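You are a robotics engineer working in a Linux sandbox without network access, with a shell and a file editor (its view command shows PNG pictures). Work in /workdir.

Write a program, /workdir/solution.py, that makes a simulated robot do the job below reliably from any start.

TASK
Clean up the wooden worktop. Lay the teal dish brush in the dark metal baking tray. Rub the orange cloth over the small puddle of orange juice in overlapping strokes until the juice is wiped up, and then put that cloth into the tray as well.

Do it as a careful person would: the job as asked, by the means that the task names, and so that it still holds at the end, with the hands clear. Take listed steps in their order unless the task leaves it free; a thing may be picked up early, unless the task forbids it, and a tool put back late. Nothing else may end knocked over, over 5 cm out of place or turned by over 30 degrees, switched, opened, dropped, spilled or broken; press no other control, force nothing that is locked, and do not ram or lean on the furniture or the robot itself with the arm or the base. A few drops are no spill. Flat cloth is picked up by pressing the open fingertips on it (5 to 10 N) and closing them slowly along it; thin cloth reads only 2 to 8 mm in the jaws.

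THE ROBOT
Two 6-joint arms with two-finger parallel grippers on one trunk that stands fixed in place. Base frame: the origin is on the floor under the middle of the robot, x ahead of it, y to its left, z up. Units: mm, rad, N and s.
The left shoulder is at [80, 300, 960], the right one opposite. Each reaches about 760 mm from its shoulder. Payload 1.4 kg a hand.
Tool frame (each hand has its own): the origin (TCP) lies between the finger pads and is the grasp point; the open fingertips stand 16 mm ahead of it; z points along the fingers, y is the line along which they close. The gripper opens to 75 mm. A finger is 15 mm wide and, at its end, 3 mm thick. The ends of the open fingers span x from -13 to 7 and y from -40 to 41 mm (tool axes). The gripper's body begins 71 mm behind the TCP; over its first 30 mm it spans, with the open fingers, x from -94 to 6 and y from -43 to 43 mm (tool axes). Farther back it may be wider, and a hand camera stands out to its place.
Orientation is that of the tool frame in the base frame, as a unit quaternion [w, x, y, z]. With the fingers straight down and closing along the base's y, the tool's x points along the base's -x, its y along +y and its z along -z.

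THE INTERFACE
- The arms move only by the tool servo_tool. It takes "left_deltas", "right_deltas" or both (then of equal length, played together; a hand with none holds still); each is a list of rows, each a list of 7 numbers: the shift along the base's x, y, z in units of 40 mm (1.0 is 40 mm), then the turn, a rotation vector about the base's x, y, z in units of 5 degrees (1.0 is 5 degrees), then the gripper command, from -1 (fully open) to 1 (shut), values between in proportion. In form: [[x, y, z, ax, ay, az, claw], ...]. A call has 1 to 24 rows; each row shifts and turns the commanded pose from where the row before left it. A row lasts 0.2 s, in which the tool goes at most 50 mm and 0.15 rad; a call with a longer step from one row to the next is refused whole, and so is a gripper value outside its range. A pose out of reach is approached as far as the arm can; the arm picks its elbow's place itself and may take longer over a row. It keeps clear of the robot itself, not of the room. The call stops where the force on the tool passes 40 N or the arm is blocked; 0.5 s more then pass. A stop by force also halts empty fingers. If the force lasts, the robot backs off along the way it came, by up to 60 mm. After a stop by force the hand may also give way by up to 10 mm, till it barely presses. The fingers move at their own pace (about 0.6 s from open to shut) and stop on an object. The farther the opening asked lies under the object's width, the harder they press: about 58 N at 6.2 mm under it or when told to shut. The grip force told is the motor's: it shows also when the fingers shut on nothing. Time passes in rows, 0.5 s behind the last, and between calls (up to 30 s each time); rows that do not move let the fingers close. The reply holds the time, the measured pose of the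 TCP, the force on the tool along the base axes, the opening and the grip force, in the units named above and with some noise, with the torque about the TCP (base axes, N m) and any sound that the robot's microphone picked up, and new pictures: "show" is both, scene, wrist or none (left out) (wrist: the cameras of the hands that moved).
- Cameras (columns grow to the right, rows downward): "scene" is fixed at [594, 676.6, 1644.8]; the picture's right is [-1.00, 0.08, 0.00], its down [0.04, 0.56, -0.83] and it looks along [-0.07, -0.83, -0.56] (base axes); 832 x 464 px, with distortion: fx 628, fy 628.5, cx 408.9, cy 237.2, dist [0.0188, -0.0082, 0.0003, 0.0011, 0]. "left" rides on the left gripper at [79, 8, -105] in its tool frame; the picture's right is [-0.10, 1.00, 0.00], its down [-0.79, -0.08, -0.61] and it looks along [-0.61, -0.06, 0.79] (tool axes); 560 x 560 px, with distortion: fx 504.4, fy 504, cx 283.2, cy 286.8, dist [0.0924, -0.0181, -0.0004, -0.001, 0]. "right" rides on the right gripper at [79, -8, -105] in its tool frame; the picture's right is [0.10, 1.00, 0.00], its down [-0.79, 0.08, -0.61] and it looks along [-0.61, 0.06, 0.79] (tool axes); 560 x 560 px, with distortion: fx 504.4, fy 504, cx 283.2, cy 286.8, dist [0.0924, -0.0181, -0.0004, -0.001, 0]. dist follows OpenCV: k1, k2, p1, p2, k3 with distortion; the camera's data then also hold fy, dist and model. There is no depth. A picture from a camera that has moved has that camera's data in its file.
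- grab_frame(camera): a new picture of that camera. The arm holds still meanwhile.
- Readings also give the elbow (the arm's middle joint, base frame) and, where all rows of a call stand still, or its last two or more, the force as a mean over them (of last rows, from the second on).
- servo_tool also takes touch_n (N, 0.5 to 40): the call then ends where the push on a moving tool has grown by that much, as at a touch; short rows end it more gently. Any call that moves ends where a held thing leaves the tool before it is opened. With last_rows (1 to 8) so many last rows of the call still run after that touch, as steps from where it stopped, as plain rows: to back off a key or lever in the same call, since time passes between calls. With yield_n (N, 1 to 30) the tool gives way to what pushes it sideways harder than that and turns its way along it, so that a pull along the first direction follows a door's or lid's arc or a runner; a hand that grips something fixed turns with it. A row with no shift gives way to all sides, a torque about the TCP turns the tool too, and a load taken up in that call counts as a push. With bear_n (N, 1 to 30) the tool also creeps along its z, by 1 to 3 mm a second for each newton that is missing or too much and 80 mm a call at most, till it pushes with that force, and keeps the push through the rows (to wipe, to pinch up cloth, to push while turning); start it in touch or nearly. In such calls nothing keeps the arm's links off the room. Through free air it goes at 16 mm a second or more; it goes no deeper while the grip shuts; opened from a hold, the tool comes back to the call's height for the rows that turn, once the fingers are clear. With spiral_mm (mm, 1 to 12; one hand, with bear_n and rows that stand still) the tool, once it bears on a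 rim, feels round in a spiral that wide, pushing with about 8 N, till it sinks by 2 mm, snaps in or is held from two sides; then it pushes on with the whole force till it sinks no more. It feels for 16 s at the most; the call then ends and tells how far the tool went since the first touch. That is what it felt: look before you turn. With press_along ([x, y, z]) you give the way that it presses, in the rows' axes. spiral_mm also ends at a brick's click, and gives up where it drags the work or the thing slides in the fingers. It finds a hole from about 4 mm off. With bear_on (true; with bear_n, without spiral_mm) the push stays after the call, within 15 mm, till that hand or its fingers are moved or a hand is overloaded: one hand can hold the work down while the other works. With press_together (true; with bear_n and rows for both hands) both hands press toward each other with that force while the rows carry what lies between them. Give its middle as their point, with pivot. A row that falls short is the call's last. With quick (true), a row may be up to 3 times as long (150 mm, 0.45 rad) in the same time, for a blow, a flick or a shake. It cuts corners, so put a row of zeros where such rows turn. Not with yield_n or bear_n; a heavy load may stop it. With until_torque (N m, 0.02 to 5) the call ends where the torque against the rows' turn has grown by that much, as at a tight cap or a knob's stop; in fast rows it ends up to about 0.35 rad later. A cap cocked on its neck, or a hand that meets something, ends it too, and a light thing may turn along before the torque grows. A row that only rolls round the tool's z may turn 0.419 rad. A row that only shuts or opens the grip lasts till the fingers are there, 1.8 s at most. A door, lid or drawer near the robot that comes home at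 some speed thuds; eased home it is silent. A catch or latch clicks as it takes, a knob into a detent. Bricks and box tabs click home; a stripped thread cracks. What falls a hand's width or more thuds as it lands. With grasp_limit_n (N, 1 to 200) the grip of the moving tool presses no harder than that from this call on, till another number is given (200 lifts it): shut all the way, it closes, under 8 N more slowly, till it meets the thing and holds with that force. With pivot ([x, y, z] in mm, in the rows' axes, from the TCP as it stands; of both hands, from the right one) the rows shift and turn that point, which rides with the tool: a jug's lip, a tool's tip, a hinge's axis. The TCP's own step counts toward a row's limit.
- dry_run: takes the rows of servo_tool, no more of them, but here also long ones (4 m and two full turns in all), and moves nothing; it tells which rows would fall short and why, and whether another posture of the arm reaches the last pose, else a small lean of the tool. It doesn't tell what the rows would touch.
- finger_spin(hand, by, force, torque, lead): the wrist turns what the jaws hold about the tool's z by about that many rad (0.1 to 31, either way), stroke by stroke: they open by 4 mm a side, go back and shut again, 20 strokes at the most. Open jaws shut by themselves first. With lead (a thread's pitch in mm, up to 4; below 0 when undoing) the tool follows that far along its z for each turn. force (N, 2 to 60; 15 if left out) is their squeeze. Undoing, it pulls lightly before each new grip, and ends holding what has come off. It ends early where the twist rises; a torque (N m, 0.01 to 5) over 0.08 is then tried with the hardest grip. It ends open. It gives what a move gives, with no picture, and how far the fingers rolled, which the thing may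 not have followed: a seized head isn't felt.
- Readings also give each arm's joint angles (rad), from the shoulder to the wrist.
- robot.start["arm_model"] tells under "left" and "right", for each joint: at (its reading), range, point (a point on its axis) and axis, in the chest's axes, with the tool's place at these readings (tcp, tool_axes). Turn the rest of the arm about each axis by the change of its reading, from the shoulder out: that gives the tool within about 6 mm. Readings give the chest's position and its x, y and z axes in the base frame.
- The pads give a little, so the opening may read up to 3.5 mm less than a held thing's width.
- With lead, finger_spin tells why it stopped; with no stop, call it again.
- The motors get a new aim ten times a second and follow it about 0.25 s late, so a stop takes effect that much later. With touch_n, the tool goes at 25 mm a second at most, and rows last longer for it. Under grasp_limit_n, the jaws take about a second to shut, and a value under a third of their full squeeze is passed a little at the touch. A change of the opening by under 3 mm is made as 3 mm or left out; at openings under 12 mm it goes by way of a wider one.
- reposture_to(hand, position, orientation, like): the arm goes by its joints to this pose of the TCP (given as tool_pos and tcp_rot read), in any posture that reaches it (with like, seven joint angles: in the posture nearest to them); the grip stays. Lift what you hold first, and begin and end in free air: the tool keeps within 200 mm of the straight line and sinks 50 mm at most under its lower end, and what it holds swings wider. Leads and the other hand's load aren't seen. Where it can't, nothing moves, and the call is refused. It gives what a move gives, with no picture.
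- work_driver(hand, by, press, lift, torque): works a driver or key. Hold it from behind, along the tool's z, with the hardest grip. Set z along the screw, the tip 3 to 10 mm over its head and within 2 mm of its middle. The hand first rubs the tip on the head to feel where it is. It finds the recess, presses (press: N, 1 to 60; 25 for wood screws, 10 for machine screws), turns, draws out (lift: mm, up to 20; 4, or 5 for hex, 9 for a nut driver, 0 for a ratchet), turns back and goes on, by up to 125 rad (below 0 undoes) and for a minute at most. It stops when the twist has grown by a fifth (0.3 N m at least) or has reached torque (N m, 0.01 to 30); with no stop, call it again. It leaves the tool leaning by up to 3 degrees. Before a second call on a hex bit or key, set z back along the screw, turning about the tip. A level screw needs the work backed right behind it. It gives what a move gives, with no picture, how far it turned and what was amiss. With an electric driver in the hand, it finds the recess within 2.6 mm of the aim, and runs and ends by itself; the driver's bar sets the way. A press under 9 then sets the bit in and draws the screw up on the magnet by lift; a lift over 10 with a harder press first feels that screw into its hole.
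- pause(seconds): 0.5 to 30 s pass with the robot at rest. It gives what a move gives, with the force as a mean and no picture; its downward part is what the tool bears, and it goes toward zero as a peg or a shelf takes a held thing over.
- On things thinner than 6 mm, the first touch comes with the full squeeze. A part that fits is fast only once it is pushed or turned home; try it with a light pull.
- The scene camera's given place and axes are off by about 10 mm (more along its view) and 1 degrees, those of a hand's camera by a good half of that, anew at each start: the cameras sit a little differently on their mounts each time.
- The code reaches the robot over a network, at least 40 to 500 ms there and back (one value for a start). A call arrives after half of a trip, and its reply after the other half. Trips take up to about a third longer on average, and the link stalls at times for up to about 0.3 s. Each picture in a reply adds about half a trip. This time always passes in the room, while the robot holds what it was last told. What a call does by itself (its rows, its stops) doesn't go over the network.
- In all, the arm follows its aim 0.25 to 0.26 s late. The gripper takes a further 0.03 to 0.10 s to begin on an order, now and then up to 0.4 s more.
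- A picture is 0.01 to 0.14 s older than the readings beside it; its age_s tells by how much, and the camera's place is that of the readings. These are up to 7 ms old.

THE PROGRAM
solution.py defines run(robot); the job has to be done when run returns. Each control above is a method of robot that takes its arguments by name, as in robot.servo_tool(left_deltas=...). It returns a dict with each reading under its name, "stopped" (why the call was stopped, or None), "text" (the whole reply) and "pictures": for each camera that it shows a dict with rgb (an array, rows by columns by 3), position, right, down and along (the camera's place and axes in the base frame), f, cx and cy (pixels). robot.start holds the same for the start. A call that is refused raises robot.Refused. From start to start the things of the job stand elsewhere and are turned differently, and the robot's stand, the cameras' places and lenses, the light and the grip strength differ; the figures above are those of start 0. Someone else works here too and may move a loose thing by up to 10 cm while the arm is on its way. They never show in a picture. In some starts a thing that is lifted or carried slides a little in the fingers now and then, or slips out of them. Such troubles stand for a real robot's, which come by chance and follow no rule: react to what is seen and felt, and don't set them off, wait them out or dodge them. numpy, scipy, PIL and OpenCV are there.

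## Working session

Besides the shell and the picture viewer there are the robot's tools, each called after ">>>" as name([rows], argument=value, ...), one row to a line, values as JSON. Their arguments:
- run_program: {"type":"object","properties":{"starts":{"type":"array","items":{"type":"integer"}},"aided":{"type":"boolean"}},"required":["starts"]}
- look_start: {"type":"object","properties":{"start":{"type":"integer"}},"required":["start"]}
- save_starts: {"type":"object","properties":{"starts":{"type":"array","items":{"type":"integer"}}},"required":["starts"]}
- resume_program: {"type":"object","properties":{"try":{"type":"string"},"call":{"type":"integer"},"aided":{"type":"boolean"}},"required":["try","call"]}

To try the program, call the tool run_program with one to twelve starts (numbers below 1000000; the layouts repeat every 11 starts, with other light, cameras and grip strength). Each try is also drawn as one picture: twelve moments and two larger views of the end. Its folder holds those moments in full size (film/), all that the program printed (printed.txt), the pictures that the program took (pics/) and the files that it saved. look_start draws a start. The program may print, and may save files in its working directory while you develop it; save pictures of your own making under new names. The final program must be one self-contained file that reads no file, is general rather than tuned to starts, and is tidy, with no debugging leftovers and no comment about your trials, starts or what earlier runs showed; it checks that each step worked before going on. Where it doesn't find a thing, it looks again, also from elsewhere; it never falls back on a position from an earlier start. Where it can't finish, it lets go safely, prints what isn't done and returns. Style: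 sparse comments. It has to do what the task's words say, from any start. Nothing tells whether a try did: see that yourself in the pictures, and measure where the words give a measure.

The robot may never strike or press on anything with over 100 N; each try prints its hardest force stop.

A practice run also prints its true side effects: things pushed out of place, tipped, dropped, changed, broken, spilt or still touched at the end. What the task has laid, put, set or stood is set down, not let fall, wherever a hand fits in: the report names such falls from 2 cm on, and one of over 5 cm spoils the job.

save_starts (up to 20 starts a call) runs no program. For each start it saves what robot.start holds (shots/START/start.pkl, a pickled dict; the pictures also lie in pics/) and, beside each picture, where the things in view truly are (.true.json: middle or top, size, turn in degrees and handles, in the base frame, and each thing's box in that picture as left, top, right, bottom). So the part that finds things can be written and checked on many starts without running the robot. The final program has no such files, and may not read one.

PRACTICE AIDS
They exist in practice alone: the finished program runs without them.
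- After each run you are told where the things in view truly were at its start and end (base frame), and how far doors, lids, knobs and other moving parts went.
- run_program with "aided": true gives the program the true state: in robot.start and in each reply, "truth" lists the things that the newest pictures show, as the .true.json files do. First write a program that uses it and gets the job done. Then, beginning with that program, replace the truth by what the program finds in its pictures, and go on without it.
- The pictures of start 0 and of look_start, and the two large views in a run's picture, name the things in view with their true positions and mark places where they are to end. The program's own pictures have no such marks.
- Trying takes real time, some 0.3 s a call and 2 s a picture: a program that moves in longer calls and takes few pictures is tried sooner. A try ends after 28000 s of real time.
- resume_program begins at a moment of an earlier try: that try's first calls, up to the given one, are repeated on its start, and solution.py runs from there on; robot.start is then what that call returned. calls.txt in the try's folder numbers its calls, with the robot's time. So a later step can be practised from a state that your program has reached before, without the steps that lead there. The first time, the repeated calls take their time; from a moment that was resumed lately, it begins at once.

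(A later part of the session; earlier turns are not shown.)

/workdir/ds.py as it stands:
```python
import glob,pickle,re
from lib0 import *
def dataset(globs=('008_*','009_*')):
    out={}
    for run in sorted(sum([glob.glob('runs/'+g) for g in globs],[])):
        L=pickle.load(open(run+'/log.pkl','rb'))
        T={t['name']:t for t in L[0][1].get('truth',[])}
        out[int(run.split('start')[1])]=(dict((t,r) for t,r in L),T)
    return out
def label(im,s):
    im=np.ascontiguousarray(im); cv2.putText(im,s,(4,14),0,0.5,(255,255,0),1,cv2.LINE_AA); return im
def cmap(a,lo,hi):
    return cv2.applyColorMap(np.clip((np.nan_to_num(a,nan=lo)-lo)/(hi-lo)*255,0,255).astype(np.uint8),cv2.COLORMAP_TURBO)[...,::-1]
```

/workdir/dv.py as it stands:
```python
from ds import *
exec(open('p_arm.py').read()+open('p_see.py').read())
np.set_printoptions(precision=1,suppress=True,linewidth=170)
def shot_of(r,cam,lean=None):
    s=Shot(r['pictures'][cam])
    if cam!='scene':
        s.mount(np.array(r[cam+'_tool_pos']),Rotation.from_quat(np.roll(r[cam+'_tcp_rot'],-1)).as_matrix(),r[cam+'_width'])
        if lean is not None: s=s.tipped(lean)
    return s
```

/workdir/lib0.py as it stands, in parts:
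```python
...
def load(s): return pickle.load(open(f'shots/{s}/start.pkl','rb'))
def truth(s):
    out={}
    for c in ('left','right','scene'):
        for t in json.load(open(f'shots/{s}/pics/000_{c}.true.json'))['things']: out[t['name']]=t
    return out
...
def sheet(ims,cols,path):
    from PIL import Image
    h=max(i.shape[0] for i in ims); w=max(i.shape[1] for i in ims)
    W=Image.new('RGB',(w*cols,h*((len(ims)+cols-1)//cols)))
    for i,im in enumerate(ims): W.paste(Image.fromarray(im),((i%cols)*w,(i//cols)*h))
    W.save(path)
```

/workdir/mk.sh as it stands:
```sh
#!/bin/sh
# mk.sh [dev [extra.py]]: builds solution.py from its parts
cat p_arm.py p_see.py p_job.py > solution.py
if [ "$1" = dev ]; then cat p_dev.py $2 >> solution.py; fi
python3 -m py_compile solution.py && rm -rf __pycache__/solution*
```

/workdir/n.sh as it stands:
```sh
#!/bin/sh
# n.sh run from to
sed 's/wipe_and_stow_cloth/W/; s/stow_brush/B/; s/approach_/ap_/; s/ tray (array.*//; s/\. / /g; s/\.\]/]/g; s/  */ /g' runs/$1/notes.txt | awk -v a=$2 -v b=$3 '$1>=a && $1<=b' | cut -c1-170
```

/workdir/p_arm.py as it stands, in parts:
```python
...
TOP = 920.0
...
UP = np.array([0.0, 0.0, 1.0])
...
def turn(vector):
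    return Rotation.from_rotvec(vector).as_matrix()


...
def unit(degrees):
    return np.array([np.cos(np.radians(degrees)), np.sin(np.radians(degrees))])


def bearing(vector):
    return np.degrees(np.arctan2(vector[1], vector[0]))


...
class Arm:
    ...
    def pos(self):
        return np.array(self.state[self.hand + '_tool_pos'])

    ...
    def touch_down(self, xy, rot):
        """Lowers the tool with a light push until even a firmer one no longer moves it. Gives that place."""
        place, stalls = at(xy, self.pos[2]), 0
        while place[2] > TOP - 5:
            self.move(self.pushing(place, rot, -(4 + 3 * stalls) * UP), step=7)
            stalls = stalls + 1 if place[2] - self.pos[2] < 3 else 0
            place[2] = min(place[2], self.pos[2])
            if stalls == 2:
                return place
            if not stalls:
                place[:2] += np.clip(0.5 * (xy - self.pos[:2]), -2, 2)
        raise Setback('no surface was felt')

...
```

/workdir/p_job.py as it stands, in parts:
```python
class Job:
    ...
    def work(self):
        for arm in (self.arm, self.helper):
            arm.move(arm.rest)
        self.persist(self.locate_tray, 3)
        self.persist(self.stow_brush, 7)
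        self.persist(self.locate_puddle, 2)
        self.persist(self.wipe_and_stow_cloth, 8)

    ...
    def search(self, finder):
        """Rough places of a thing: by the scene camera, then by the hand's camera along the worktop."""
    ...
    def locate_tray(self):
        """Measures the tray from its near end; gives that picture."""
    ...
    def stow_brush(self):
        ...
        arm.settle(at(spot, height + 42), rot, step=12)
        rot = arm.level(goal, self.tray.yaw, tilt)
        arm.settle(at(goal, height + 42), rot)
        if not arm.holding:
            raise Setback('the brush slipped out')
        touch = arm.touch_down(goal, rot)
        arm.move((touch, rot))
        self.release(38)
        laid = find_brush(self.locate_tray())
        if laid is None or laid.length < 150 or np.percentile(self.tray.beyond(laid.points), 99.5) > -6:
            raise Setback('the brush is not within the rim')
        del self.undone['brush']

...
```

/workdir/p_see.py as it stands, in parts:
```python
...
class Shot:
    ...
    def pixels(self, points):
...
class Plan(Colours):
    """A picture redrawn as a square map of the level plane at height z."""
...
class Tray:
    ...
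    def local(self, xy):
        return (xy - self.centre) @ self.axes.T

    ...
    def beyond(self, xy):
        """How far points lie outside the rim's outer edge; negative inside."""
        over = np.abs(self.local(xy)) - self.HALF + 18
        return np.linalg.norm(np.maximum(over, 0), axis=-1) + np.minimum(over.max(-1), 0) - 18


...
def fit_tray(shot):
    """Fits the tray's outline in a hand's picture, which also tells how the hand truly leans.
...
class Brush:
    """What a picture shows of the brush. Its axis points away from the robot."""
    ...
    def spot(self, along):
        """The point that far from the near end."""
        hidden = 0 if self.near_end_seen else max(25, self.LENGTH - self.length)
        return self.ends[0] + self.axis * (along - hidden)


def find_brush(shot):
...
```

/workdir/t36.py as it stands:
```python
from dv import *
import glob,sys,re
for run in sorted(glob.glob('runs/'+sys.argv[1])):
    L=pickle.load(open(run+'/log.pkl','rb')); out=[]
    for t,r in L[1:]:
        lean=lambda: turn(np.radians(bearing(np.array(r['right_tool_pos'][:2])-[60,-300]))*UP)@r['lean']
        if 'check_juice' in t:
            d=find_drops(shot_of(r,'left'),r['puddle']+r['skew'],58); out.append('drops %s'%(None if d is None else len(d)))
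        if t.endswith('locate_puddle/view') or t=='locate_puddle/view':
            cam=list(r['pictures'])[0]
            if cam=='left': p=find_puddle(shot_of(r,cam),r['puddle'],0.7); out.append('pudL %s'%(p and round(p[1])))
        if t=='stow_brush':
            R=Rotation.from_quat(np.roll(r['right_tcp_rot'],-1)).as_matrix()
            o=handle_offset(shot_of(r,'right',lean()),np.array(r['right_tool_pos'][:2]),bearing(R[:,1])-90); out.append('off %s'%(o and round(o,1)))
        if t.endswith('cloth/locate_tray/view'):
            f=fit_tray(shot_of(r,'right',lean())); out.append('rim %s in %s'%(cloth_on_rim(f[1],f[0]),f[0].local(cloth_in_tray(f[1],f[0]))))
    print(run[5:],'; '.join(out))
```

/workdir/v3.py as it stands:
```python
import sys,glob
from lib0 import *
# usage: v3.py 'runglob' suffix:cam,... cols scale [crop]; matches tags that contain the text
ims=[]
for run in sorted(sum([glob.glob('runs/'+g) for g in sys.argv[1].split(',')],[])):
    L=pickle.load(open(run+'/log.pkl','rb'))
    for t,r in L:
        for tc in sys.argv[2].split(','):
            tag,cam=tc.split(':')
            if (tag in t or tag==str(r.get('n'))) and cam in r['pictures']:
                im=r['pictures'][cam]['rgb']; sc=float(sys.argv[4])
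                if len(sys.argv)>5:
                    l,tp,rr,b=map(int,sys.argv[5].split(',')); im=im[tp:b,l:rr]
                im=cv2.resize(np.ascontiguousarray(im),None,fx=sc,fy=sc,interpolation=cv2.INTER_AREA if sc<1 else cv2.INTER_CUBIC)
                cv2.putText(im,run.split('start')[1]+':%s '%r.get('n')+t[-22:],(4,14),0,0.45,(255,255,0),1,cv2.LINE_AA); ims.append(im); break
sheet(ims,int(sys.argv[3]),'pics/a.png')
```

>>> run_program(starts=[2,4,5,8,9,10,20,21])

```text
start 2: the program ran to its end; ended at 201 s after 130 calls; force stops 0; side effects: none; picture: runs/013_start2/film.png
truly, at the start (base frame, mm): dish brush middle [614.0, -416.0, 930.0], turned 170.0 degrees; baking tray middle [685.0, -262.0, 930.0], turned -180.0 degrees; orange face cloth middle [628.0, 22.0, 923.0], its own corners [[727.0, -82.0, 923.0], [733.0, 116.0, 923.0], [534.0, 122.0, 923.0], [528.0, -75.0, 923.0]], 100% lying open; blue flannel middle [628.0, -648.0, 923.0], its own corners [[759.0, -765.0, 924.0], [747.0, -526.0, 923.0], [505.0, -536.0, 923.0], [517.0, -775.0, 925.0]], 100% lying open
truly, at the end (base frame, mm): dish brush middle [695.0, -314.0, 934.0], turned -180.0 degrees; baking tray middle [686.0, -262.0, 930.0], turned -180.0 degrees; orange face cloth middle [693.0, -247.0, 940.0], its own corners [[683.0, -303.0, 933.0], [803.0, -228.0, 930.0], [700.0, -235.0, 927.0], [603.0, -281.0, 927.0]], 46% lying open; blue flannel middle [628.0, -648.0, 923.0], its own corners [[759.0, -765.0, 924.0], [747.0, -526.0, 923.0], [505.0, -536.0, 923.0], [517.0, -775.0, 925.0]], 100% lying open
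truly, parts that move: lantern crank turns from 0 (shut) to 360 (open) degrees: -0 at the start, -0 to -0 on the way, -0 at the end; bottom counters drawer slides from 0 (shut) to 95 (open) mm: 0 at the start, 0 to 0 on the way, 0 at the end; middle counters drawer slides from 0 (shut) to 95 (open) mm: 0 at the start, 0 to 0 on the way, 0 at the end; second yellow peg jaw turns from 0 (shut) to 15 (open) degrees: -0 at the start, -0 to -0 on the way, -0 at the end; bottom pads drawer slides from 0 (shut) to 95 (open) mm: 0 at the start, 0 to 0 on the way, 0 at the end; second green peg jaw turns from 0 (shut) to 15 (open) degrees: -0 at the start, -0 to -0 on the way, -0 at the end; top counters drawer slides from 0 (shut) to 95 (open) mm: 0 at the start, 0 to 0 on the way, 0 at the end; top pads drawer slides from 0 (shut) to 95 (open) mm: 0 at the start, 0 to 0 on the way, 0 at the end
stow_brush: the brush is not within the rim
Done.

start 4: the program ran to its end; ended at 148 s after 97 calls; force stops 0; side effects: none; picture: runs/013_start4/film.png
truly, at the start (base frame, mm): dish brush middle [590.0, -400.0, 930.0], turned 25.0 degrees; baking tray middle [635.0, -212.0, 930.0], turned -180.0 degrees; orange face cloth middle [578.0, 72.0, 923.0], its own corners [[677.0, -32.0, 923.0], [683.0, 166.0, 923.0], [484.0, 172.0, 923.0], [478.0, -25.0, 923.0]], 100% lying open; blue flannel middle [578.0, -598.0, 923.0], its own corners [[709.0, -715.0, 924.0], [697.0, -476.0, 923.0], [455.0, -486.0, 923.0], [467.0, -725.0, 925.0]], 100% lying open; right laundry cupboard door middle [459.0, -499.0, 511.0], turned to 0.0 degrees (shut 0.0, open 100.0)
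truly, at the end (base frame, mm): dish brush middle [641.0, -258.0, 934.0], turned 0.0 degrees; baking tray middle [635.0, -212.0, 930.0], turned 180.0 degrees; orange face cloth middle [639.0, -188.0, 938.0], its own corners [[652.0, -229.0, 927.0], [680.0, -172.0, 932.0], [663.0, -199.0, 935.0], [531.0, -237.0, 927.0]], 43% lying open; blue flannel middle [578.0, -598.0, 923.0], its own corners [[709.0, -715.0, 924.0], [697.0, -476.0, 923.0], [455.0, -486.0, 923.0], [467.0, -725.0, 925.0]], 100% lying open
truly, parts that move: right laundry cupboard door turns from 0 (shut) to 100 (open) degrees: 0 at the start, 0 to 0 on the way, 0 at the end; lantern crank turns from 0 (shut) to 360 (open) degrees: -0 at the start, -0 to -0 on the way, -0 at the end; bottom counters drawer slides from 0 (shut) to 95 (open) mm: 0 at the start, 0 to 0 on the way, 0 at the end; middle counters drawer slides from 0 (shut) to 95 (open) mm: 0 at the start, 0 to 0 on the way, 0 at the end; second green peg jaw turns from 0 (shut) to 15 (open) degrees: -0 at the start, -0 to -0 on the way, -0 at the end; bottom pads drawer slides from 0 (shut) to 95 (open) mm: 0 at the start, 0 to 0 on the way, 0 at the end; second blue peg jaw turns from 0 (shut) to 15 (open) degrees: -0 at the start, -0 to -0 on the way, -0 at the end; top counters drawer slides from 0 (shut) to 95 (open) mm: 0 at the start, 0 to 0 on the way, 0 at the end
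Done.

start 5: the program ran to its end; ended at 192 s after 116 calls; force stops 0; side effects: none; picture: runs/013_start5/film.png
truly, at the start (base frame, mm): dish brush middle [548.0, -376.0, 930.0], turned -170.0 degrees; baking tray middle [635.0, -212.0, 930.0], turned -180.0 degrees; orange face cloth middle [578.0, 72.0, 923.0], its own corners [[677.0, -32.0, 923.0], [683.0, 166.0, 923.0], [484.0, 172.0, 923.0], [478.0, -25.0, 923.0]], 100% lying open; blue flannel middle [578.0, -598.0, 923.0], its own corners [[709.0, -715.0, 924.0], [697.0, -476.0, 923.0], [455.0, -486.0, 923.0], [467.0, -725.0, 925.0]], 100% lying open; right laundry cupboard door middle [459.0, -499.0, 511.0], turned to 0.0 degrees (shut 0.0, open 100.0)
truly, at the end (base frame, mm): dish brush middle [623.0, -256.0, 937.0], turned 180.0 degrees; baking tray middle [635.0, -212.0, 930.0], turned -180.0 degrees; orange face cloth middle [630.0, -206.0, 940.0], its own corners [[670.0, -224.0, 931.0], [711.0, -137.0, 935.0], [678.0, -198.0, 927.0], [514.0, -221.0, 927.0]], 41% lying open; blue flannel middle [578.0, -598.0, 923.0], its own corners [[709.0, -715.0, 924.0], [697.0, -476.0, 923.0], [455.0, -486.0, 923.0], [467.0, -725.0, 925.0]], 100% lying open
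truly, parts that move: right laundry cupboard door turns from 0 (shut) to 100 (open) degrees: 0 at the start, 0 to 0 on the way, 0 at the end; lantern crank turns from 0 (shut) to 360 (open) degrees: -0 at the start, -0 to -0 on the way, -0 at the end; lantern button slides from 0 (shut) to 2 (open) mm: -0 at the start, -0 to -0 on the way, -0 at the end; bottom counters drawer slides from 0 (shut) to 95 (open) mm: 0 at the start, 0 to 0 on the way, 0 at the end; middle counters drawer slides from 0 (shut) to 95 (open) mm: 0 at the start, 0 to 0 on the way, 0 at the end; second yellow peg jaw turns from 0 (shut) to 15 (open) degrees: -0 at the start, -0 to -0 on the way, -0 at the end; second green peg jaw turns from 0 (shut) to 15 (open) degrees: -0 at the start, -0 to -0 on the way, -0 at the end; second blue peg jaw turns from 0 (shut) to 15 (open) degrees: -0 at the start, -0 to -0 on the way, -0 at the end
stow_brush: stopped in row 7 (right hand): the held thing left the tool; the commanded pose is now the measured one
Done.

start 8: the program ran to its end; ended at 143 s after 94 calls; force stops 0; side effects: none; picture: runs/013_start8/film.png
truly, at the start (base frame, mm): dish brush middle [589.0, -465.0, 930.0], turned 3.0 degrees; baking tray middle [685.0, -262.0, 930.0], turned -180.0 degrees; orange face cloth middle [628.0, 22.0, 923.0], its own corners [[727.0, -82.0, 923.0], [733.0, 116.0, 923.0], [534.0, 122.0, 923.0], [528.0, -75.0, 923.0]], 100% lying open; blue flannel middle [628.0, -648.0, 923.0], its own corners [[759.0, -765.0, 924.0], [747.0, -526.0, 923.0], [505.0, -536.0, 923.0], [517.0, -775.0, 925.0]], 100% lying open
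truly, at the end (base frame, mm): dish brush middle [695.0, -326.0, 934.0], turned -1.0 degrees; baking tray middle [685.0, -262.0, 930.0], turned -180.0 degrees; orange face cloth middle [680.0, -239.0, 937.0], its own corners [[718.0, -264.0, 927.0], [803.0, -256.0, 932.0], [715.0, -238.0, 927.0], [558.0, -261.0, 927.0]], 57% lying open; blue flannel middle [628.0, -648.0, 923.0], its own corners [[759.0, -765.0, 924.0], [747.0, -526.0, 923.0], [505.0, -536.0, 923.0], [517.0, -775.0, 925.0]], 100% lying open
truly, parts that move: lantern crank turns from 0 (shut) to 360 (open) degrees: -0 at the start, -0 to -0 on the way, -0 at the end; lantern button slides from 0 (shut) to 2 (open) mm: -0 at the start, -0 to -0 on the way, -0 at the end; right laundry cupboard door turns from 0 (shut) to 100 (open) degrees: 0 at the start, 0 to 0 on the way, 0 at the end; bottom counters drawer slides from 0 (shut) to 95 (open) mm: 0 at the start, 0 to 0 on the way, 0 at the end; middle counters drawer slides from 0 (shut) to 95 (open) mm: 0 at the start, 0 to 0 on the way, 0 at the end; bottom pads drawer slides from 0 (shut) to 95 (open) mm: 0 at the start, 0 to 0 on the way, 0 at the end; second green peg jaw turns from 0 (shut) to 15 (open) degrees: -0 at the start, -0 to -0 on the way, -0 at the end; top counters drawer slides from 0 (shut) to 95 (open) mm: 0 at the start, 0 to 0 on the way, 0 at the end
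Done.

start 9: the program ran to its end; ended at 169 s after 85 calls; force stops 0; side effects: none; picture: runs/013_start9/film.png
truly, at the start (base frame, mm): dish brush middle [565.0, -399.0, 929.0], turned 2.0 degrees; baking tray middle [685.0, -212.0, 930.0], turned -180.0 degrees; orange face cloth middle [628.0, 72.0, 923.0], its own corners [[727.0, -32.0, 923.0], [733.0, 166.0, 923.0], [534.0, 172.0, 923.0], [528.0, -25.0, 923.0]], 100% lying open; blue flannel middle [628.0, -598.0, 923.0], its own corners [[759.0, -715.0, 924.0], [747.0, -476.0, 923.0], [505.0, -486.0, 923.0], [517.0, -725.0, 925.0]], 100% lying open
truly, at the end (base frame, mm): dish brush middle [691.0, -267.0, 934.0], turned -1.0 degrees; baking tray middle [685.0, -212.0, 930.0], turned -180.0 degrees; orange face cloth middle [699.0, -195.0, 939.0], its own corners [[701.0, -228.0, 936.0], [754.0, -170.0, 928.0], [687.0, -222.0, 927.0], [605.0, -238.0, 927.0]], 44% lying open; blue flannel middle [628.0, -598.0, 923.0], its own corners [[759.0, -715.0, 924.0], [747.0, -476.0, 923.0], [505.0, -486.0, 923.0], [517.0, -725.0, 925.0]], 100% lying open
truly, parts that move: lantern crank turns from 0 (shut) to 360 (open) degrees: -0 at the start, -0 to -0 on the way, -0 at the end; right laundry cupboard door turns from 0 (shut) to 100 (open) degrees: 0 at the start, 0 to 0 on the way, 0 at the end; bottom counters drawer slides from 0 (shut) to 95 (open) mm: 0 at the start, 0 to 0 on the way, 0 at the end; second yellow peg jaw turns from 0 (shut) to 15 (open) degrees: -0 at the start, -0 to -0 on the way, -0 at the end; middle counters drawer slides from 0 (shut) to 95 (open) mm: 0 at the start, 0 to 0 on the way, 0 at the end; second green peg jaw turns from 0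 (shut) to 15 (open) degrees: -0 at the start, -0 to -0 on the way, -0 at the end; bottom pads drawer slides from 0 (shut) to 95 (open) mm: 0 at the start, 0 to 0 on the way, 0 at the end; top counters drawer slides from 0 (shut) to 95 (open) mm: 0 at the start, 0 to 0 on the way, 0 at the end
Done.

start 10: the program ran to its end; ended at 181 s after 95 calls; force stops 0; side effects: none; picture: runs/013_start10/film.png
truly, at the start (base frame, mm): dish brush middle [560.0, -333.0, 930.0], turned -162.0 degrees; baking tray middle [635.0, -162.0, 930.0], turned -180.0 degrees; orange face cloth middle [578.0, 122.0, 923.0], its own corners [[677.0, 18.0, 923.0], [683.0, 216.0, 923.0], [484.0, 222.0, 923.0], [478.0, 25.0, 923.0]], 100% lying open; blue flannel middle [578.0, -548.0, 923.0], its own corners [[709.0, -665.0, 924.0], [697.0, -426.0, 923.0], [455.0, -436.0, 923.0], [467.0, -675.0, 925.0]], 100% lying open; right laundry cupboard door middle [459.0, -449.0, 511.0], turned to 0.0 degrees (shut 0.0, open 100.0)
truly, at the end (base frame, mm): dish brush middle [640.0, -219.0, 934.0], turned 180.0 degrees; baking tray middle [635.0, -162.0, 930.0], turned 180.0 degrees; orange face cloth middle [638.0, -156.0, 942.0], its own corners [[647.0, -181.0, 927.0], [728.0, -95.0, 930.0], [659.0, -151.0, 927.0], [528.0, -184.0, 934.0]], 41% lying open; blue flannel middle [578.0, -548.0, 923.0], its own corners [[709.0, -665.0, 924.0], [697.0, -426.0, 923.0], [455.0, -436.0, 923.0], [467.0, -675.0, 925.0]], 100% lying open
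truly, parts that move: right laundry cupboard door turns from 0 (shut) to 100 (open) degrees: 0 at the start, 0 to 0 on the way, 0 at the end; lantern crank turns from 0 (shut) to 360 (open) degrees: -0 at the start, -0 to -0 on the way, -0 at the end; bottom counters drawer slides from 0 (shut) to 95 (open) mm: 0 at the start, 0 to 0 on the way, 0 at the end; middle counters drawer slides from 0 (shut) to 95 (open) mm: 0 at the start, 0 to 0 on the way, 0 at the end; bottom pads drawer slides from 0 (shut) to 95 (open) mm: 0 at the start, 0 to 0 on the way, 0 at the end; second green peg jaw turns from 0 (shut) to 15 (open) degrees: -0 at the start, -0 to -0 on the way, -0 at the end; top counters drawer slides from 0 (shut) to 95 (open) mm: 0 at the start, 0 to 0 on the way, 0 at the end; middle pads drawer slides from 0 (shut) to 95 (open) mm: 0 at the start, 0 to 0 on the way, 0 at the end
Done.

start 20: the program ran to its end; ended at 198 s after 119 calls; force stops 0; side effects: none; picture: runs/013_start20/film.png
truly, at the start (base frame, mm): dish brush middle [565.0, -399.0, 929.0], turned 2.0 degrees; baking tray middle [685.0, -212.0, 930.0], turned -180.0 degrees; orange face cloth middle [628.0, 72.0, 923.0], its own corners [[727.0, -32.0, 923.0], [733.0, 166.0, 923.0], [534.0, 172.0, 923.0], [528.0, -25.0, 923.0]], 100% lying open; blue flannel middle [628.0, -598.0, 923.0], its own corners [[759.0, -715.0, 924.0], [747.0, -476.0, 923.0], [505.0, -486.0, 923.0], [517.0, -725.0, 925.0]], 100% lying open
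truly, at the end (base frame, mm): dish brush middle [691.0, -262.0, 934.0], turned 0.0 degrees; baking tray middle [685.0, -212.0, 930.0], turned -180.0 degrees; orange face cloth middle [687.0, -200.0, 939.0], its own corners [[716.0, -265.0, 927.0], [721.0, -122.0, 932.0], [701.0, -245.0, 927.0], [577.0, -222.0, 927.0]], 39% lying open; blue flannel middle [628.0, -598.0, 923.0], its own corners [[759.0, -715.0, 924.0], [747.0, -476.0, 923.0], [505.0, -486.0, 923.0], [517.0, -725.0, 925.0]], 100% lying open
truly, parts that move: lantern crank turns from 0 (shut) to 360 (open) degrees: -0 at the start, -0 to -0 on the way, -0 at the end; right laundry cupboard door turns from 0 (shut) to 100 (open) degrees: 0 at the start, 0 to 0 on the way, 0 at the end; bottom counters drawer slides from 0 (shut) to 95 (open) mm: 0 at the start, 0 to 0 on the way, 0 at the end; second green peg jaw turns from 0 (shut) to 15 (open) degrees: -0 at the start, -0 to -0 on the way, -0 at the end; middle counters drawer slides from 0 (shut) to 95 (open) mm: 0 at the start, 0 to 0 on the way, 0 at the end; bottom pads drawer slides from 0 (shut) to 95 (open) mm: 0 at the start, 0 to 0 on the way, 0 at the end; second blue peg jaw turns from 0 (shut) to 15 (open) degrees: -0 at the start, -0 to -0 on the way, -0 at the end; top counters drawer slides from 0 (shut) to 95 (open) mm: 0 at the start, 0 to 0 on the way, 0 at the end
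stow_brush: stopped in row 6 (right hand): the held thing left the tool; the commanded pose is now the measured one
Done.

start 21: the program ran to its end; ended at 184 s after 101 calls; force stops 0; side effects: none; picture: runs/013_start21/film.png
truly, at the start (base frame, mm): dish brush middle [560.0, -333.0, 930.0], turned -162.0 degrees; baking tray middle [635.0, -162.0, 930.0], turned -180.0 degrees; orange face cloth middle [578.0, 122.0, 923.0], its own corners [[677.0, 18.0, 923.0], [683.0, 216.0, 923.0], [484.0, 222.0, 923.0], [478.0, 25.0, 923.0]], 100% lying open; blue flannel middle [578.0, -548.0, 923.0], its own corners [[709.0, -665.0, 924.0], [697.0, -426.0, 923.0], [455.0, -436.0, 923.0], [467.0, -675.0, 925.0]], 100% lying open; right laundry cupboard door middle [459.0, -449.0, 511.0], turned to 0.0 degrees (shut 0.0, open 100.0)
truly, at the end (base frame, mm): dish brush middle [643.0, -207.0, 934.0], turned -180.0 degrees; baking tray middle [635.0, -162.0, 930.0], turned 180.0 degrees; orange face cloth middle [644.0, -144.0, 936.0], its own corners [[692.0, -142.0, 927.0], [710.0, -144.0, 927.0], [632.0, -87.0, 929.0], [517.0, -169.0, 932.0]], 53% lying open; blue flannel middle [578.0, -548.0, 923.0], its own corners [[709.0, -665.0, 924.0], [697.0, -426.0, 923.0], [455.0, -436.0, 923.0], [467.0, -675.0, 925.0]], 100% lying open
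truly, parts that move: right laundry cupboard door turns from 0 (shut) to 100 (open) degrees: 0 at the start, 0 to 0 on the way, 0 at the end; lantern crank turns from 0 (shut) to 360 (open) degrees: -0 at the start, -0 to -0 on the way, -0 at the end; bottom counters drawer slides from 0 (shut) to 95 (open) mm: 0 at the start, 0 to 0 on the way, 0 at the end; middle counters drawer slides from 0 (shut) to 95 (open) mm: 0 at the start, 0 to 0 on the way, 0 at the end; second green peg jaw turns from 0 (shut) to 15 (open) degrees: -0 at the start, -0 to -0 on the way, -0 at the end; bottom pads drawer slides from 0 (shut) to 95 (open) mm: 0 at the start, 0 to 0 on the way, 0 at the end; second blue peg jaw turns from 0 (shut) to 15 (open) degrees: -0 at the start, -0 to -0 on the way, -0 at the end; top counters drawer slides from 0 (shut) to 95 (open) mm: 0 at the start, 0 to 0 on the way, 0 at the end
Done.
```

```bash
cd /workdir && python3 t36.py '013_*'; ./n.sh 013_start2 18 32 | cut -c1-100;  ./n.sh 013_start5 19 54 | grep -v 'PIC\|let_go\|swing' | cut -c1-100; python3 v3.py '013_start2,013_start5,013_start20' brush/locate_tray:right,cloth/locate_tray:right,approach_brush:right 7 0.42 
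```

```text
013_start10 off 0.3; pudL 31; drops 0; rim 33.0 in [33.   7.1]
013_start2 off 3.3; off -0.8; pudL 34; drops 0; rim 0.0 in [34.1 12.2]
013_start20 off 2.5; off 0.3; pudL 30; drops 0; rim 0.0 in [21.  15.6]
013_start21 off 0.3; pudL 29; drops 154; drops 0; rim 0.0 in [27.6 23.8]
013_start4 off -1.1; pudL 30; drops 0; rim 0.0 in [21.7 25.2]
013_start5 off 2.3; off -4.0; pudL 32; drops 0; rim 0.0 in [25.3  8.5]
013_start8 off 4.1; pudL 29; drops 0; rim 0.0 in [ 5.3 22.7]
013_start9 off 4.2; pudL 28; drops 0; rim 0.0 in [30.2 20.2]
18 21.7 r B/touch_down [ 575.4 -408.7 928.8] lag [-0 -1 14] tilt 39 F [0 0 7] w 45.9 0.1 
19 22.7 r B/touch_down [ 575 -408.3 928.9] lag [ 7 -2 26] tilt 39 F [ 4 -1 8] w 45.9 0.1 
20 23.7 r B [ 581.6 -409.7 933.1] lag [-4 -0 1] tilt 41 F [-1 -1 1] w 45.9 0.1 
21 25.3 r B/grip [ 583.2 -409.6 934.3] lag [-3 0 3] tilt 42 F [-0 1 0] w 15.1 58.1 
22 26.6 r B/settle [ 573.7 -407.8 956.6] lag [ -2 1 -14] tilt 40 F [ 1 -1 -3] w 15.1 57.6 
23 27.5 r B/settle [ 575.4 -409.5 968.2] lag [ -2 -0 -11] tilt 41 F [ 6 -0 -2] w 15.1 58.4 
24 29.9 r B/settle [ 662.2 -317.5 972 ] lag [-3 -3 1] tilt 42 F [-10 0 -2] w 15.1 57.4 
25 30.7 r B/settle [ 663 -315.8 971.1] lag [-3 -3 1] tilt 42 F [ 0 -1 -1] w 15.1 57.9 
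26 31.9 r B/touch_down [ 655.3 -315.5 955.2] lag [-1 -1 1] tilt 39 F [-1 0 0] w 15.1 57.7 
27 33.1 r B/touch_down [ 657.1 -315.2 946.2] lag [-1 -1 8] tilt 39 F [-1 0 1] w 15.1 58.7 
28 34.1 r B/touch_down [ 662.9 -315.1 942.5] lag [ 3 -1 13] tilt 40 F [0 1 3] w 15.1 58.2 
29 34.9 r B/touch_down [ 665.3 -315 940.8] lag [ 5 -1 15] tilt 41 F [ 2 -0 2] w 15.1 57.7 
30 36.1 r B/touch_down [ 668.8 -314.9 937.7] lag [16 -1 26] tilt 42 F [-6 -1 1] w 15.1 58.2 
31 37.1 r B/touch_down [ 669.3 -314.9 938 ] lag [11 -1 17] tilt 42 F [-1 0 1] w 15.1 57.8 
32 38.3 r B/touch_down [ 668.3 -314.8 937.5] lag [18 -1 29] tilt 42 F [-10 0 0] w 15.1 58.5 
19 22.7 r B/touch_down [ 519.5 -387.9 949.1] lag [-0 0 5] tilt 26 F [-3 0 2] w 55.9 0.0 
20 23.6 r B/touch_down [ 519.7 -388.4 945.7] lag [-0 0 6] tilt 26 F [-4 1 1] w 55.9 0.1 
21 24.4 r B/touch_down [ 520.2 -388.3 944.8] lag [0 0 9] tilt 27 F [ 1 -0 4] w 55.9 0.0 
22 25.5 r B/touch_down [ 520.1 -388.3 943.9] lag [ 5 -1 15] tilt 27 F [-4 0 4] w 55.9 0.1 
23 26.6 r B [ 523.3 -389.4 946.8] lag [-3 -0 -0] tilt 27 F [ 3 -0 1] w 55.9 0.0 
24 28.1 r B/grip [ 527 -390.3 947.4] lag [ 0 -1 0] tilt 28 F [-2 1 -0] w 15.2 56.6 
25 29.6 r B/settle [ 518.4 -389 974.3] lag [ -2 -1 -12] tilt 27 F [ 0 0 -3] w 15.2 56.0 
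26 30.5 r B/settle [ 520.6 -388.5 987 ] lag [-1 -1 -6] tilt 27 F [-7 2 -5] w 15.2 56.3 
27 33.1 r B/settle [ 570.8 -303.9 993 ] lag [-26 -41 7] tilt 29 F [0 0 1] w 0.0 43.0 stopped in row 
34 46.0 r B [ 520.1 -361.3 1007.9] lag [-3 3 5] tilt 26 F [-7 1 -3] w 45.9 0.0 
35 47.2 r B/settle [ 551.1 -357.3 979.4] lag [-3 3 4] tilt 27 F [-0 -1 1] w 45.9 0.0 
36 48.1 r B/settle [ 552.8 -358.5 976.9] lag [-2 3 5] tilt 26 F [-9 1 -3] w 45.9 0.1 
38 49.5 r B/touch_down [ 548.6 -358.4 973.5] lag [-0 3 6] tilt 25 F [-0 -1 0] w 45.9 0.0 
39 50.4 r B/touch_down [ 548.8 -359.5 968.7] lag [-2 4 5] tilt 25 F [-8 1 -3] w 45.9 0.1 
40 51.2 r B/touch_down [ 551.1 -360.7 964.8] lag [-1 4 6] tilt 25 F [-6 0 0] w 45.9 0.0 
41 52.1 r B/touch_down [ 553.3 -361.3 964.6] lag [-1 4 10] tilt 25 F [1 0 1] w 45.9 0.1 
42 53.2 r B/touch_down [ 549.3 -361.6 955.2] lag [-0 4 8] tilt 23 F [ 2 -0 2] w 45.9 0.0 
43 54.1 r B/touch_down [ 554.3 -363 951.2] lag [-1 3 6] tilt 24 F [3 0 2] w 45.9 0.2 
44 55.0 r B/touch_down [ 554.9 -363 948.1] lag [-1 2 7] tilt 24 F [ 2 -1 1] w 45.9 0.1 
45 55.9 r B/touch_down [ 555.2 -362.9 944.9] lag [0 2 7] tilt 24 F [5 0 3] w 45.9 0.0 
46 56.8 r B/touch_down [ 555.1 -362.7 944.9] lag [ 1 2 10] tilt 25 F [10 -0 5] w 45.9 0.1 
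47 57.8 r B/touch_down [ 554.6 -362.3 944.5] lag [ 5 2 17] tilt 25 F [ 6 -0 6] w 45.9 0.1 
48 58.7 r B [ 557.8 -362.6 949 ] lag [-3 3 2] tilt 26 F [-11 2 -4] w 45.9 0.1 
49 60.2 r B/grip [ 559.2 -363.7 949.5] lag [-1 2 2] tilt 27 F [-2 -1 1] w 12.9 56.6 
50 61.7 r B/settle [ 552.2 -360.6 988 ] lag [-2 2 2] tilt 26 F [-11 2 -5] w 12.9 55.9 
51 64.0 r B/settle [ 587.3 -260 988.7] lag [-4 3 2] tilt 29 F [-2 -0 -1] w 12.9 56.6 
52 64.9 r B/settle [ 588.9 -261 985.2] lag [-5 4 0] tilt 29 F [-2 -1 -1] w 12.9 55.7 
53 66.0 r B/touch_down [ 581.9 -261.2 975 ] lag [-4 2 1] tilt 27 F [-14 -1 -5] w 12.9 56.4 
54 67.1 r B/touch_down [ 582.6 -261.6 967.9] lag [-5 3 4] tilt 26 F [-2 -0 -1] w 12.9 55.8 
```

View /workdir/pics/a.png

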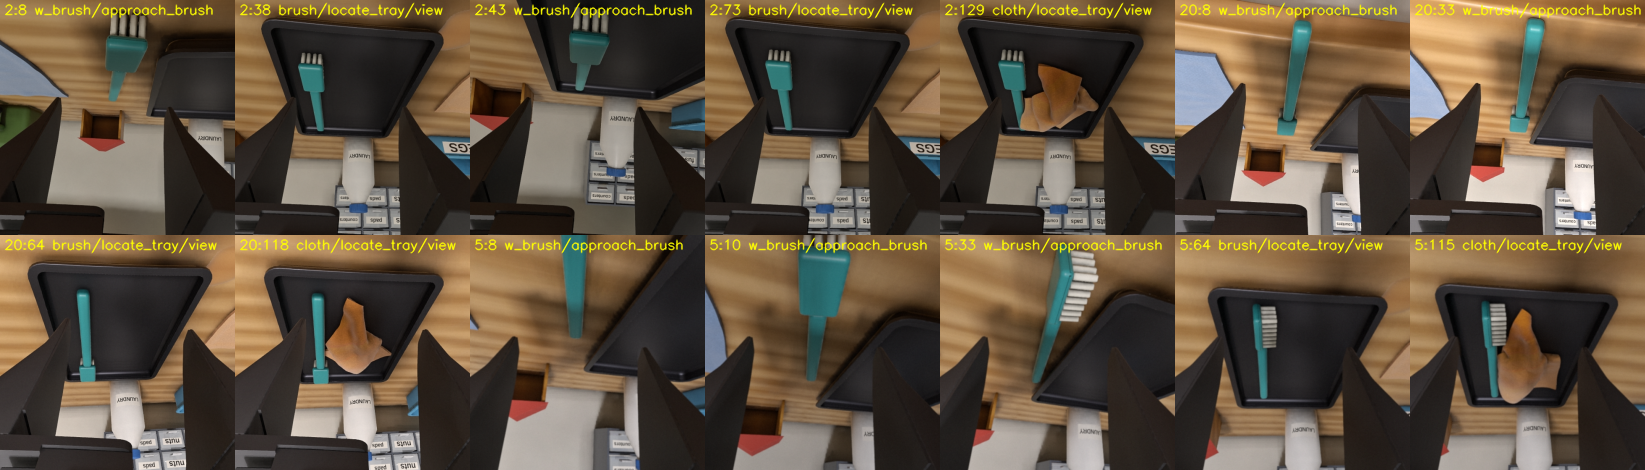

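```bash
cd /workdir && grep -n "def truth" -A8 lib0.py; cat > st.py <<'E'
from dv import *
import glob,sys,re,json
def tr(n):
    T=json.load(open(glob.glob('shots/%d/pics/*scene.true.json'%(n%11))[0])); T=T if isinstance(T,list) else T.get('things',T)
    return T
for run in sorted(sum([glob.glob('runs/'+g) for g in sys.argv[1].split(',')],[])):
    n=int(run.split('start')[1]); T=tr(n)
    if len(sys.argv)>2: print(T); break
E
python3 st.py '013_start2' 1 | cut -c1-900
```

```text
3:def truth(s):
4-    out={}
5-    for c in ('left','right','scene'):
6-        for t in json.load(open(f'shots/{s}/pics/000_{c}.true.json'))['things']: out[t['name']]=t
7-    return out
8-def project(p,P):
9-    P=np.asarray(P,float); d=P-np.asarray(p['position'])
10-    z=d@np.asarray(p['along']); x=d@np.asarray(p['right'])/z; y=d@np.asarray(p['down'])/z
11-    k1,k2,p1,p2,k3=p['dist']; r2=x*x+y*y; k=1+k1*r2+k2*r2*r2+k3*r2**3
[{'name': 'dish brush', 'centre': [614.0, -416.0, 930.0], 'size': [240.0, 32.0, 28.0], 'yaw': 170.0, 'tilt': 4, 'foot_top_z': [908.0, 952.0], 'box': [463, 226, 550, 279]}, {'name': 'baking tray', 'centre': [685.0, -262.0, 930.0], 'size': [300.0, 200.0, 20.0], 'yaw': -180.0, 'tilt': 0, 'foot_top_z': [920.0, 940.0], 'box': [411, 135, 557, 255]}, {'name': 'orange face cloth', 'centre': [628.0, 22.0, 923.0], 'corners': [[528.0, -75.0, 923.0], [727.0, -82.0, 923.0], [733.0, 116.0, 923.0], [534.0, 122.0, 923.0]], 'top_z': 926.0, 'own_corners': [[727.0, -82.0, 923.0], [733.0, 116.0, 923.0], [534.0, 122.0, 923.0], [528.0, -75.0, 923.0]], 'lies_open': 1.0, 'box': [342, 98, 447, 183]}, {'name': 'blue flannel', 'centre': [628.0, -648.0, 923.0], 'corners': [[505.0, -536.0, 923.0], [517.0, -775.0, 925.0], [759.0, -765.0, 924.0], [747.0, -526.0, 923.0]], 'top_z': 925.0, 'own_corners':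 [[759.0, -765.0,
```

```bash
cd /workdir && cat > st.py <<'E'
from dv import *
import glob,sys,re,json
np.set_printoptions(precision=0)
def vec(l,k=0): return np.array(re.findall(r'\[(.*?)\]',l)[k].split(),float)
for run in sorted(sum([glob.glob('runs/'+g) for g in sys.argv[1].split(',')],[])):
    n=int(run.split('start')[1]); T=truth(n%11); N=open(run+'/notes.txt').read().splitlines()
    L=pickle.load(open(run+'/log.pkl','rb')); out=[]
    b=T['dish brush']; ax=unit(b['yaw']); ax*=np.sign(ax[0]); tc=np.array(T['baking tray']['centre'][:2])
    for l in N:
        if ' stow_brush/grip' in l: d=vec(l)-b['centre']; out.append('G %d,%d z%d'%(d[:2]@ax+120,d[:2]@[-ax[1],ax[0]],d[2]+930))
        if 'stow_brush/release/grip' in l and ' w 3' in l: d=vec(l); out.append('R z%d'%d[2])
        if 'pinch_cloth/grip' in l: d=vec(l); out.append('P %s z%d w%s'%(d[:2]-T['orange face cloth']['centre'][:2],d[2],l.split(' w ')[1].split()[0]))
        if 'cloth/release/grip' in l and re.search(' w (39|40)',l): d=vec(l); out.append('L z%d'%d[2])
    for t,r in L[1:]:
        lean=lambda: turn(np.radians(bearing(np.array(r['right_tool_pos'][:2])-[60,-300]))*UP)@r['lean']
        if t.endswith('brush/locate_tray/view'):
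            f=fit_tray(shot_of(r,'right',lean())); br=f and find_brush(f[1])
            if br: out.append('tray%s br %s len%d ends %s'%(f[0].centre-tc,f[0].local(br.spot(120)),br.length,f[0].beyond(np.array([br.spot(0),br.spot(240)]))))
    print(run[5:],'; '.join(out),'rubs',sum('PIC left' in l and 'check_juice' in l for l in N))
E
python3 st.py '012_*,013_*' | sed 's/\. / /g; s/\.\]/]/g; s/  */ /g'
```

```text
012_start0 G 87,-7 z945; G 78,-5 z944; R z947; P [-48 -52] z941 w5.9; L z956; tray[11 -5] br [ -1 -61] len261 ends [-37 -39] rubs 1
012_start2 rubs 0
012_start3 G 93,0 z944; R z949; P [-54 -36] z948 w6.4; L z955; tray[3 5] br [ 0 -51] len247 ends [-38 -38] rubs 2
012_start5 G 94,-8 z947; R z954; P [-47 -36] z952 w5.9; P [ -31 -105] z964 w11.5; L z1001; tray[-7 3] br [ -5 -53] len253 ends [-33 -43] rubs 4
012_start6 G 102,-2 z947; R z949; P [-52 -36] z951 w6.0; L z958; tray[6 6] br [-11 -46] len252 ends [-28 -49] rubs 1
012_start7 G 90,-2 z948; R z956; P [-56 -35] z957 w5.4; L z960; tray[-4 -2] br [ -7 -57] len253 ends [-31 -45] rubs 4
013_start10 G 87,-7 z939; R z944; P [-47 -56] z940 w6.6; L z952; tray[-0 -4] br [ 6 -58] len249 ends [-44 -32] rubs 1
013_start2 G 88,0 z934; R z938; G 161,107 z936; R z936; P [-47 -53] z932 w6.4; L z947; tray[16 1] br [ 15 -57] len262 ends [-51 -23]; tray[17 2] br [ 8 -53] len259 ends [-46 -30] rubs 1
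013_start20 G 52,2 z942; G 83,46 z943; R z945; P [-60 -54] z941 w5.9; L z957; tray[-0 -1] br [ 1 -51] len260 ends [-39 -37] rubs 1
013_start21 G 87,0 z938; R z943; P [-53 -45] z940 w5.8; L z947; tray[5 7] br [ 8 -45] len256 ends [-46 -30] rubs 2
013_start4 G 74,1 z937; R z940; P [-58 -56] z937 w5.4; L z945; tray[-3 5] br [ 3 -47] len259 ends [-41 -35] rubs 1
013_start5 G 96,-10 z947; G 133,10 z949; R z958; P [-44 -38] z952 w5.9; L z960; tray[-1 5] br [-13 -51] len227 ends [-25 -51] rubs 1
013_start8 G 82,7 z934; R z938; P [-51 -48] z934 w4.2; L z943; tray[13 -7] br [ 4 -65] len262 ends [-42 -34] rubs 1
013_start9 G 79,3 z941; R z949; P [-50 -45] z940 w7.0; L z950; tray[ 5 -3] br [ 1 -56] len262 ends [-39 -37] rubs 1
```

```bash
cd /workdir && cat > vj.py <<'E'
from dv import *
import glob,sys
# before / after maps of the puddle place from the left camera
ims=[]
for run in sorted(sum([glob.glob('runs/'+g) for g in sys.argv[1].split(',')],[])):
    L=pickle.load(open(run+'/log.pkl','rb'))
    C=[r for t,r in L[1:] if 'check_juice' in t]
    if not C: continue
    near=C[-1]['puddle']+C[-1]['skew']
    B=[r for t,r in L[1:] if 'locate_puddle' in t and 'left' in r['pictures']]
    for r in (B[-1:]+C if len(sys.argv)>3 else C[-1:]):
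        s=shot_of(r,'left'); plan=Plan(s,TOP+1,near,80,0.8)
        u,v=s.pixels(np.dstack([plan.xy,np.full(plan.xy.shape[:2],921.)]))
        im=cv2.remap(r['pictures']['left']['rgb'],u,v,cv2.INTER_CUBIC); im=(255*(im/255.)**0.75).astype(np.uint8)
        x=np.ascontiguousarray(im[::-1,::-1]); cv2.putText(x,run.split('start')[1]+' %d'%r['n'],(2,12),0,0.4,(0,0,255),1); ims.append(x)
sheet(ims,int(sys.argv[2]),'pics/a.png')
E
python3 vj.py '013_*' 6 all
```

```text
(no output)
```

View /workdir/pics/a.png

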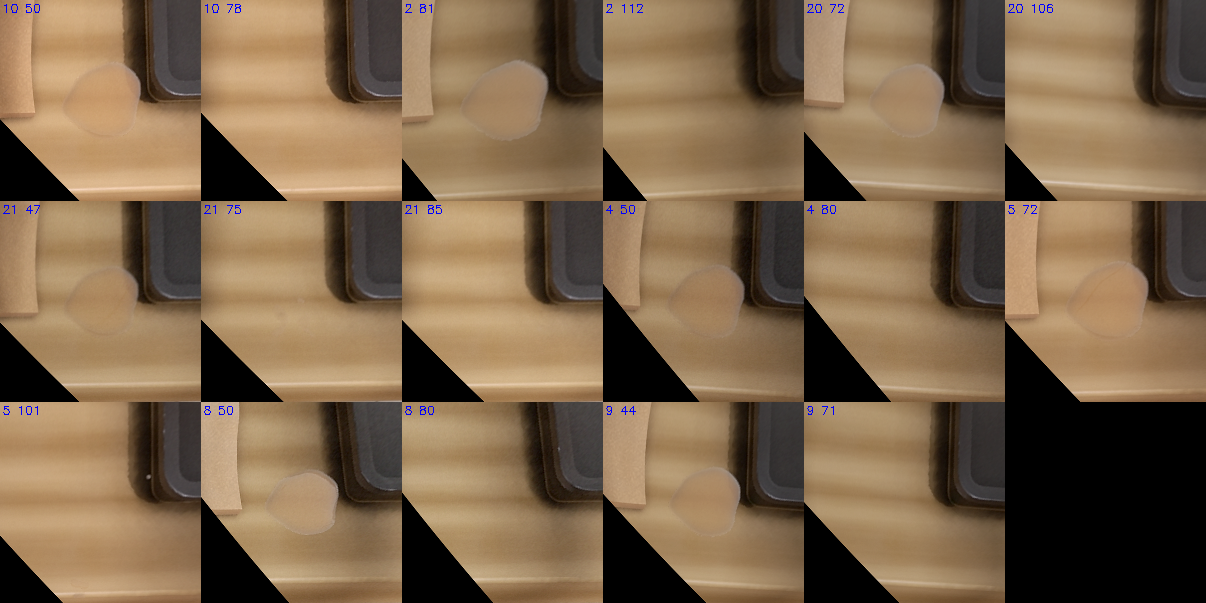

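```bash
cd /workdir && python3 - <<'E'
def sub(s,a,b):
    assert s.count(a)==1,a
    return s.replace(a,b)
s=open('p_arm.py').read()
s=sub(s,"""            if not stalls:
                place[:2] += np.clip(0.5 * (xy - self.pos[:2]), -2, 2)
""","")
open('p_arm.py','w').write(s)
s=open('p_job.py').read()
s=sub(s,"""        laid = find_brush(self.locate_tray())
        if laid is None or laid.length < 150 or np.percentile(self.tray.beyond(laid.points), 99.5) > -6:
            raise""","""        laid = find_brush(self.locate_tray())
        if laid is None or max(self.tray.beyond(laid.spot(end)) for end in (0, Brush.LENGTH)) > -12:
            raise""")
open('p_job.py','w').write(s)
E
./mk.sh dev
```

```text
(no output)
```

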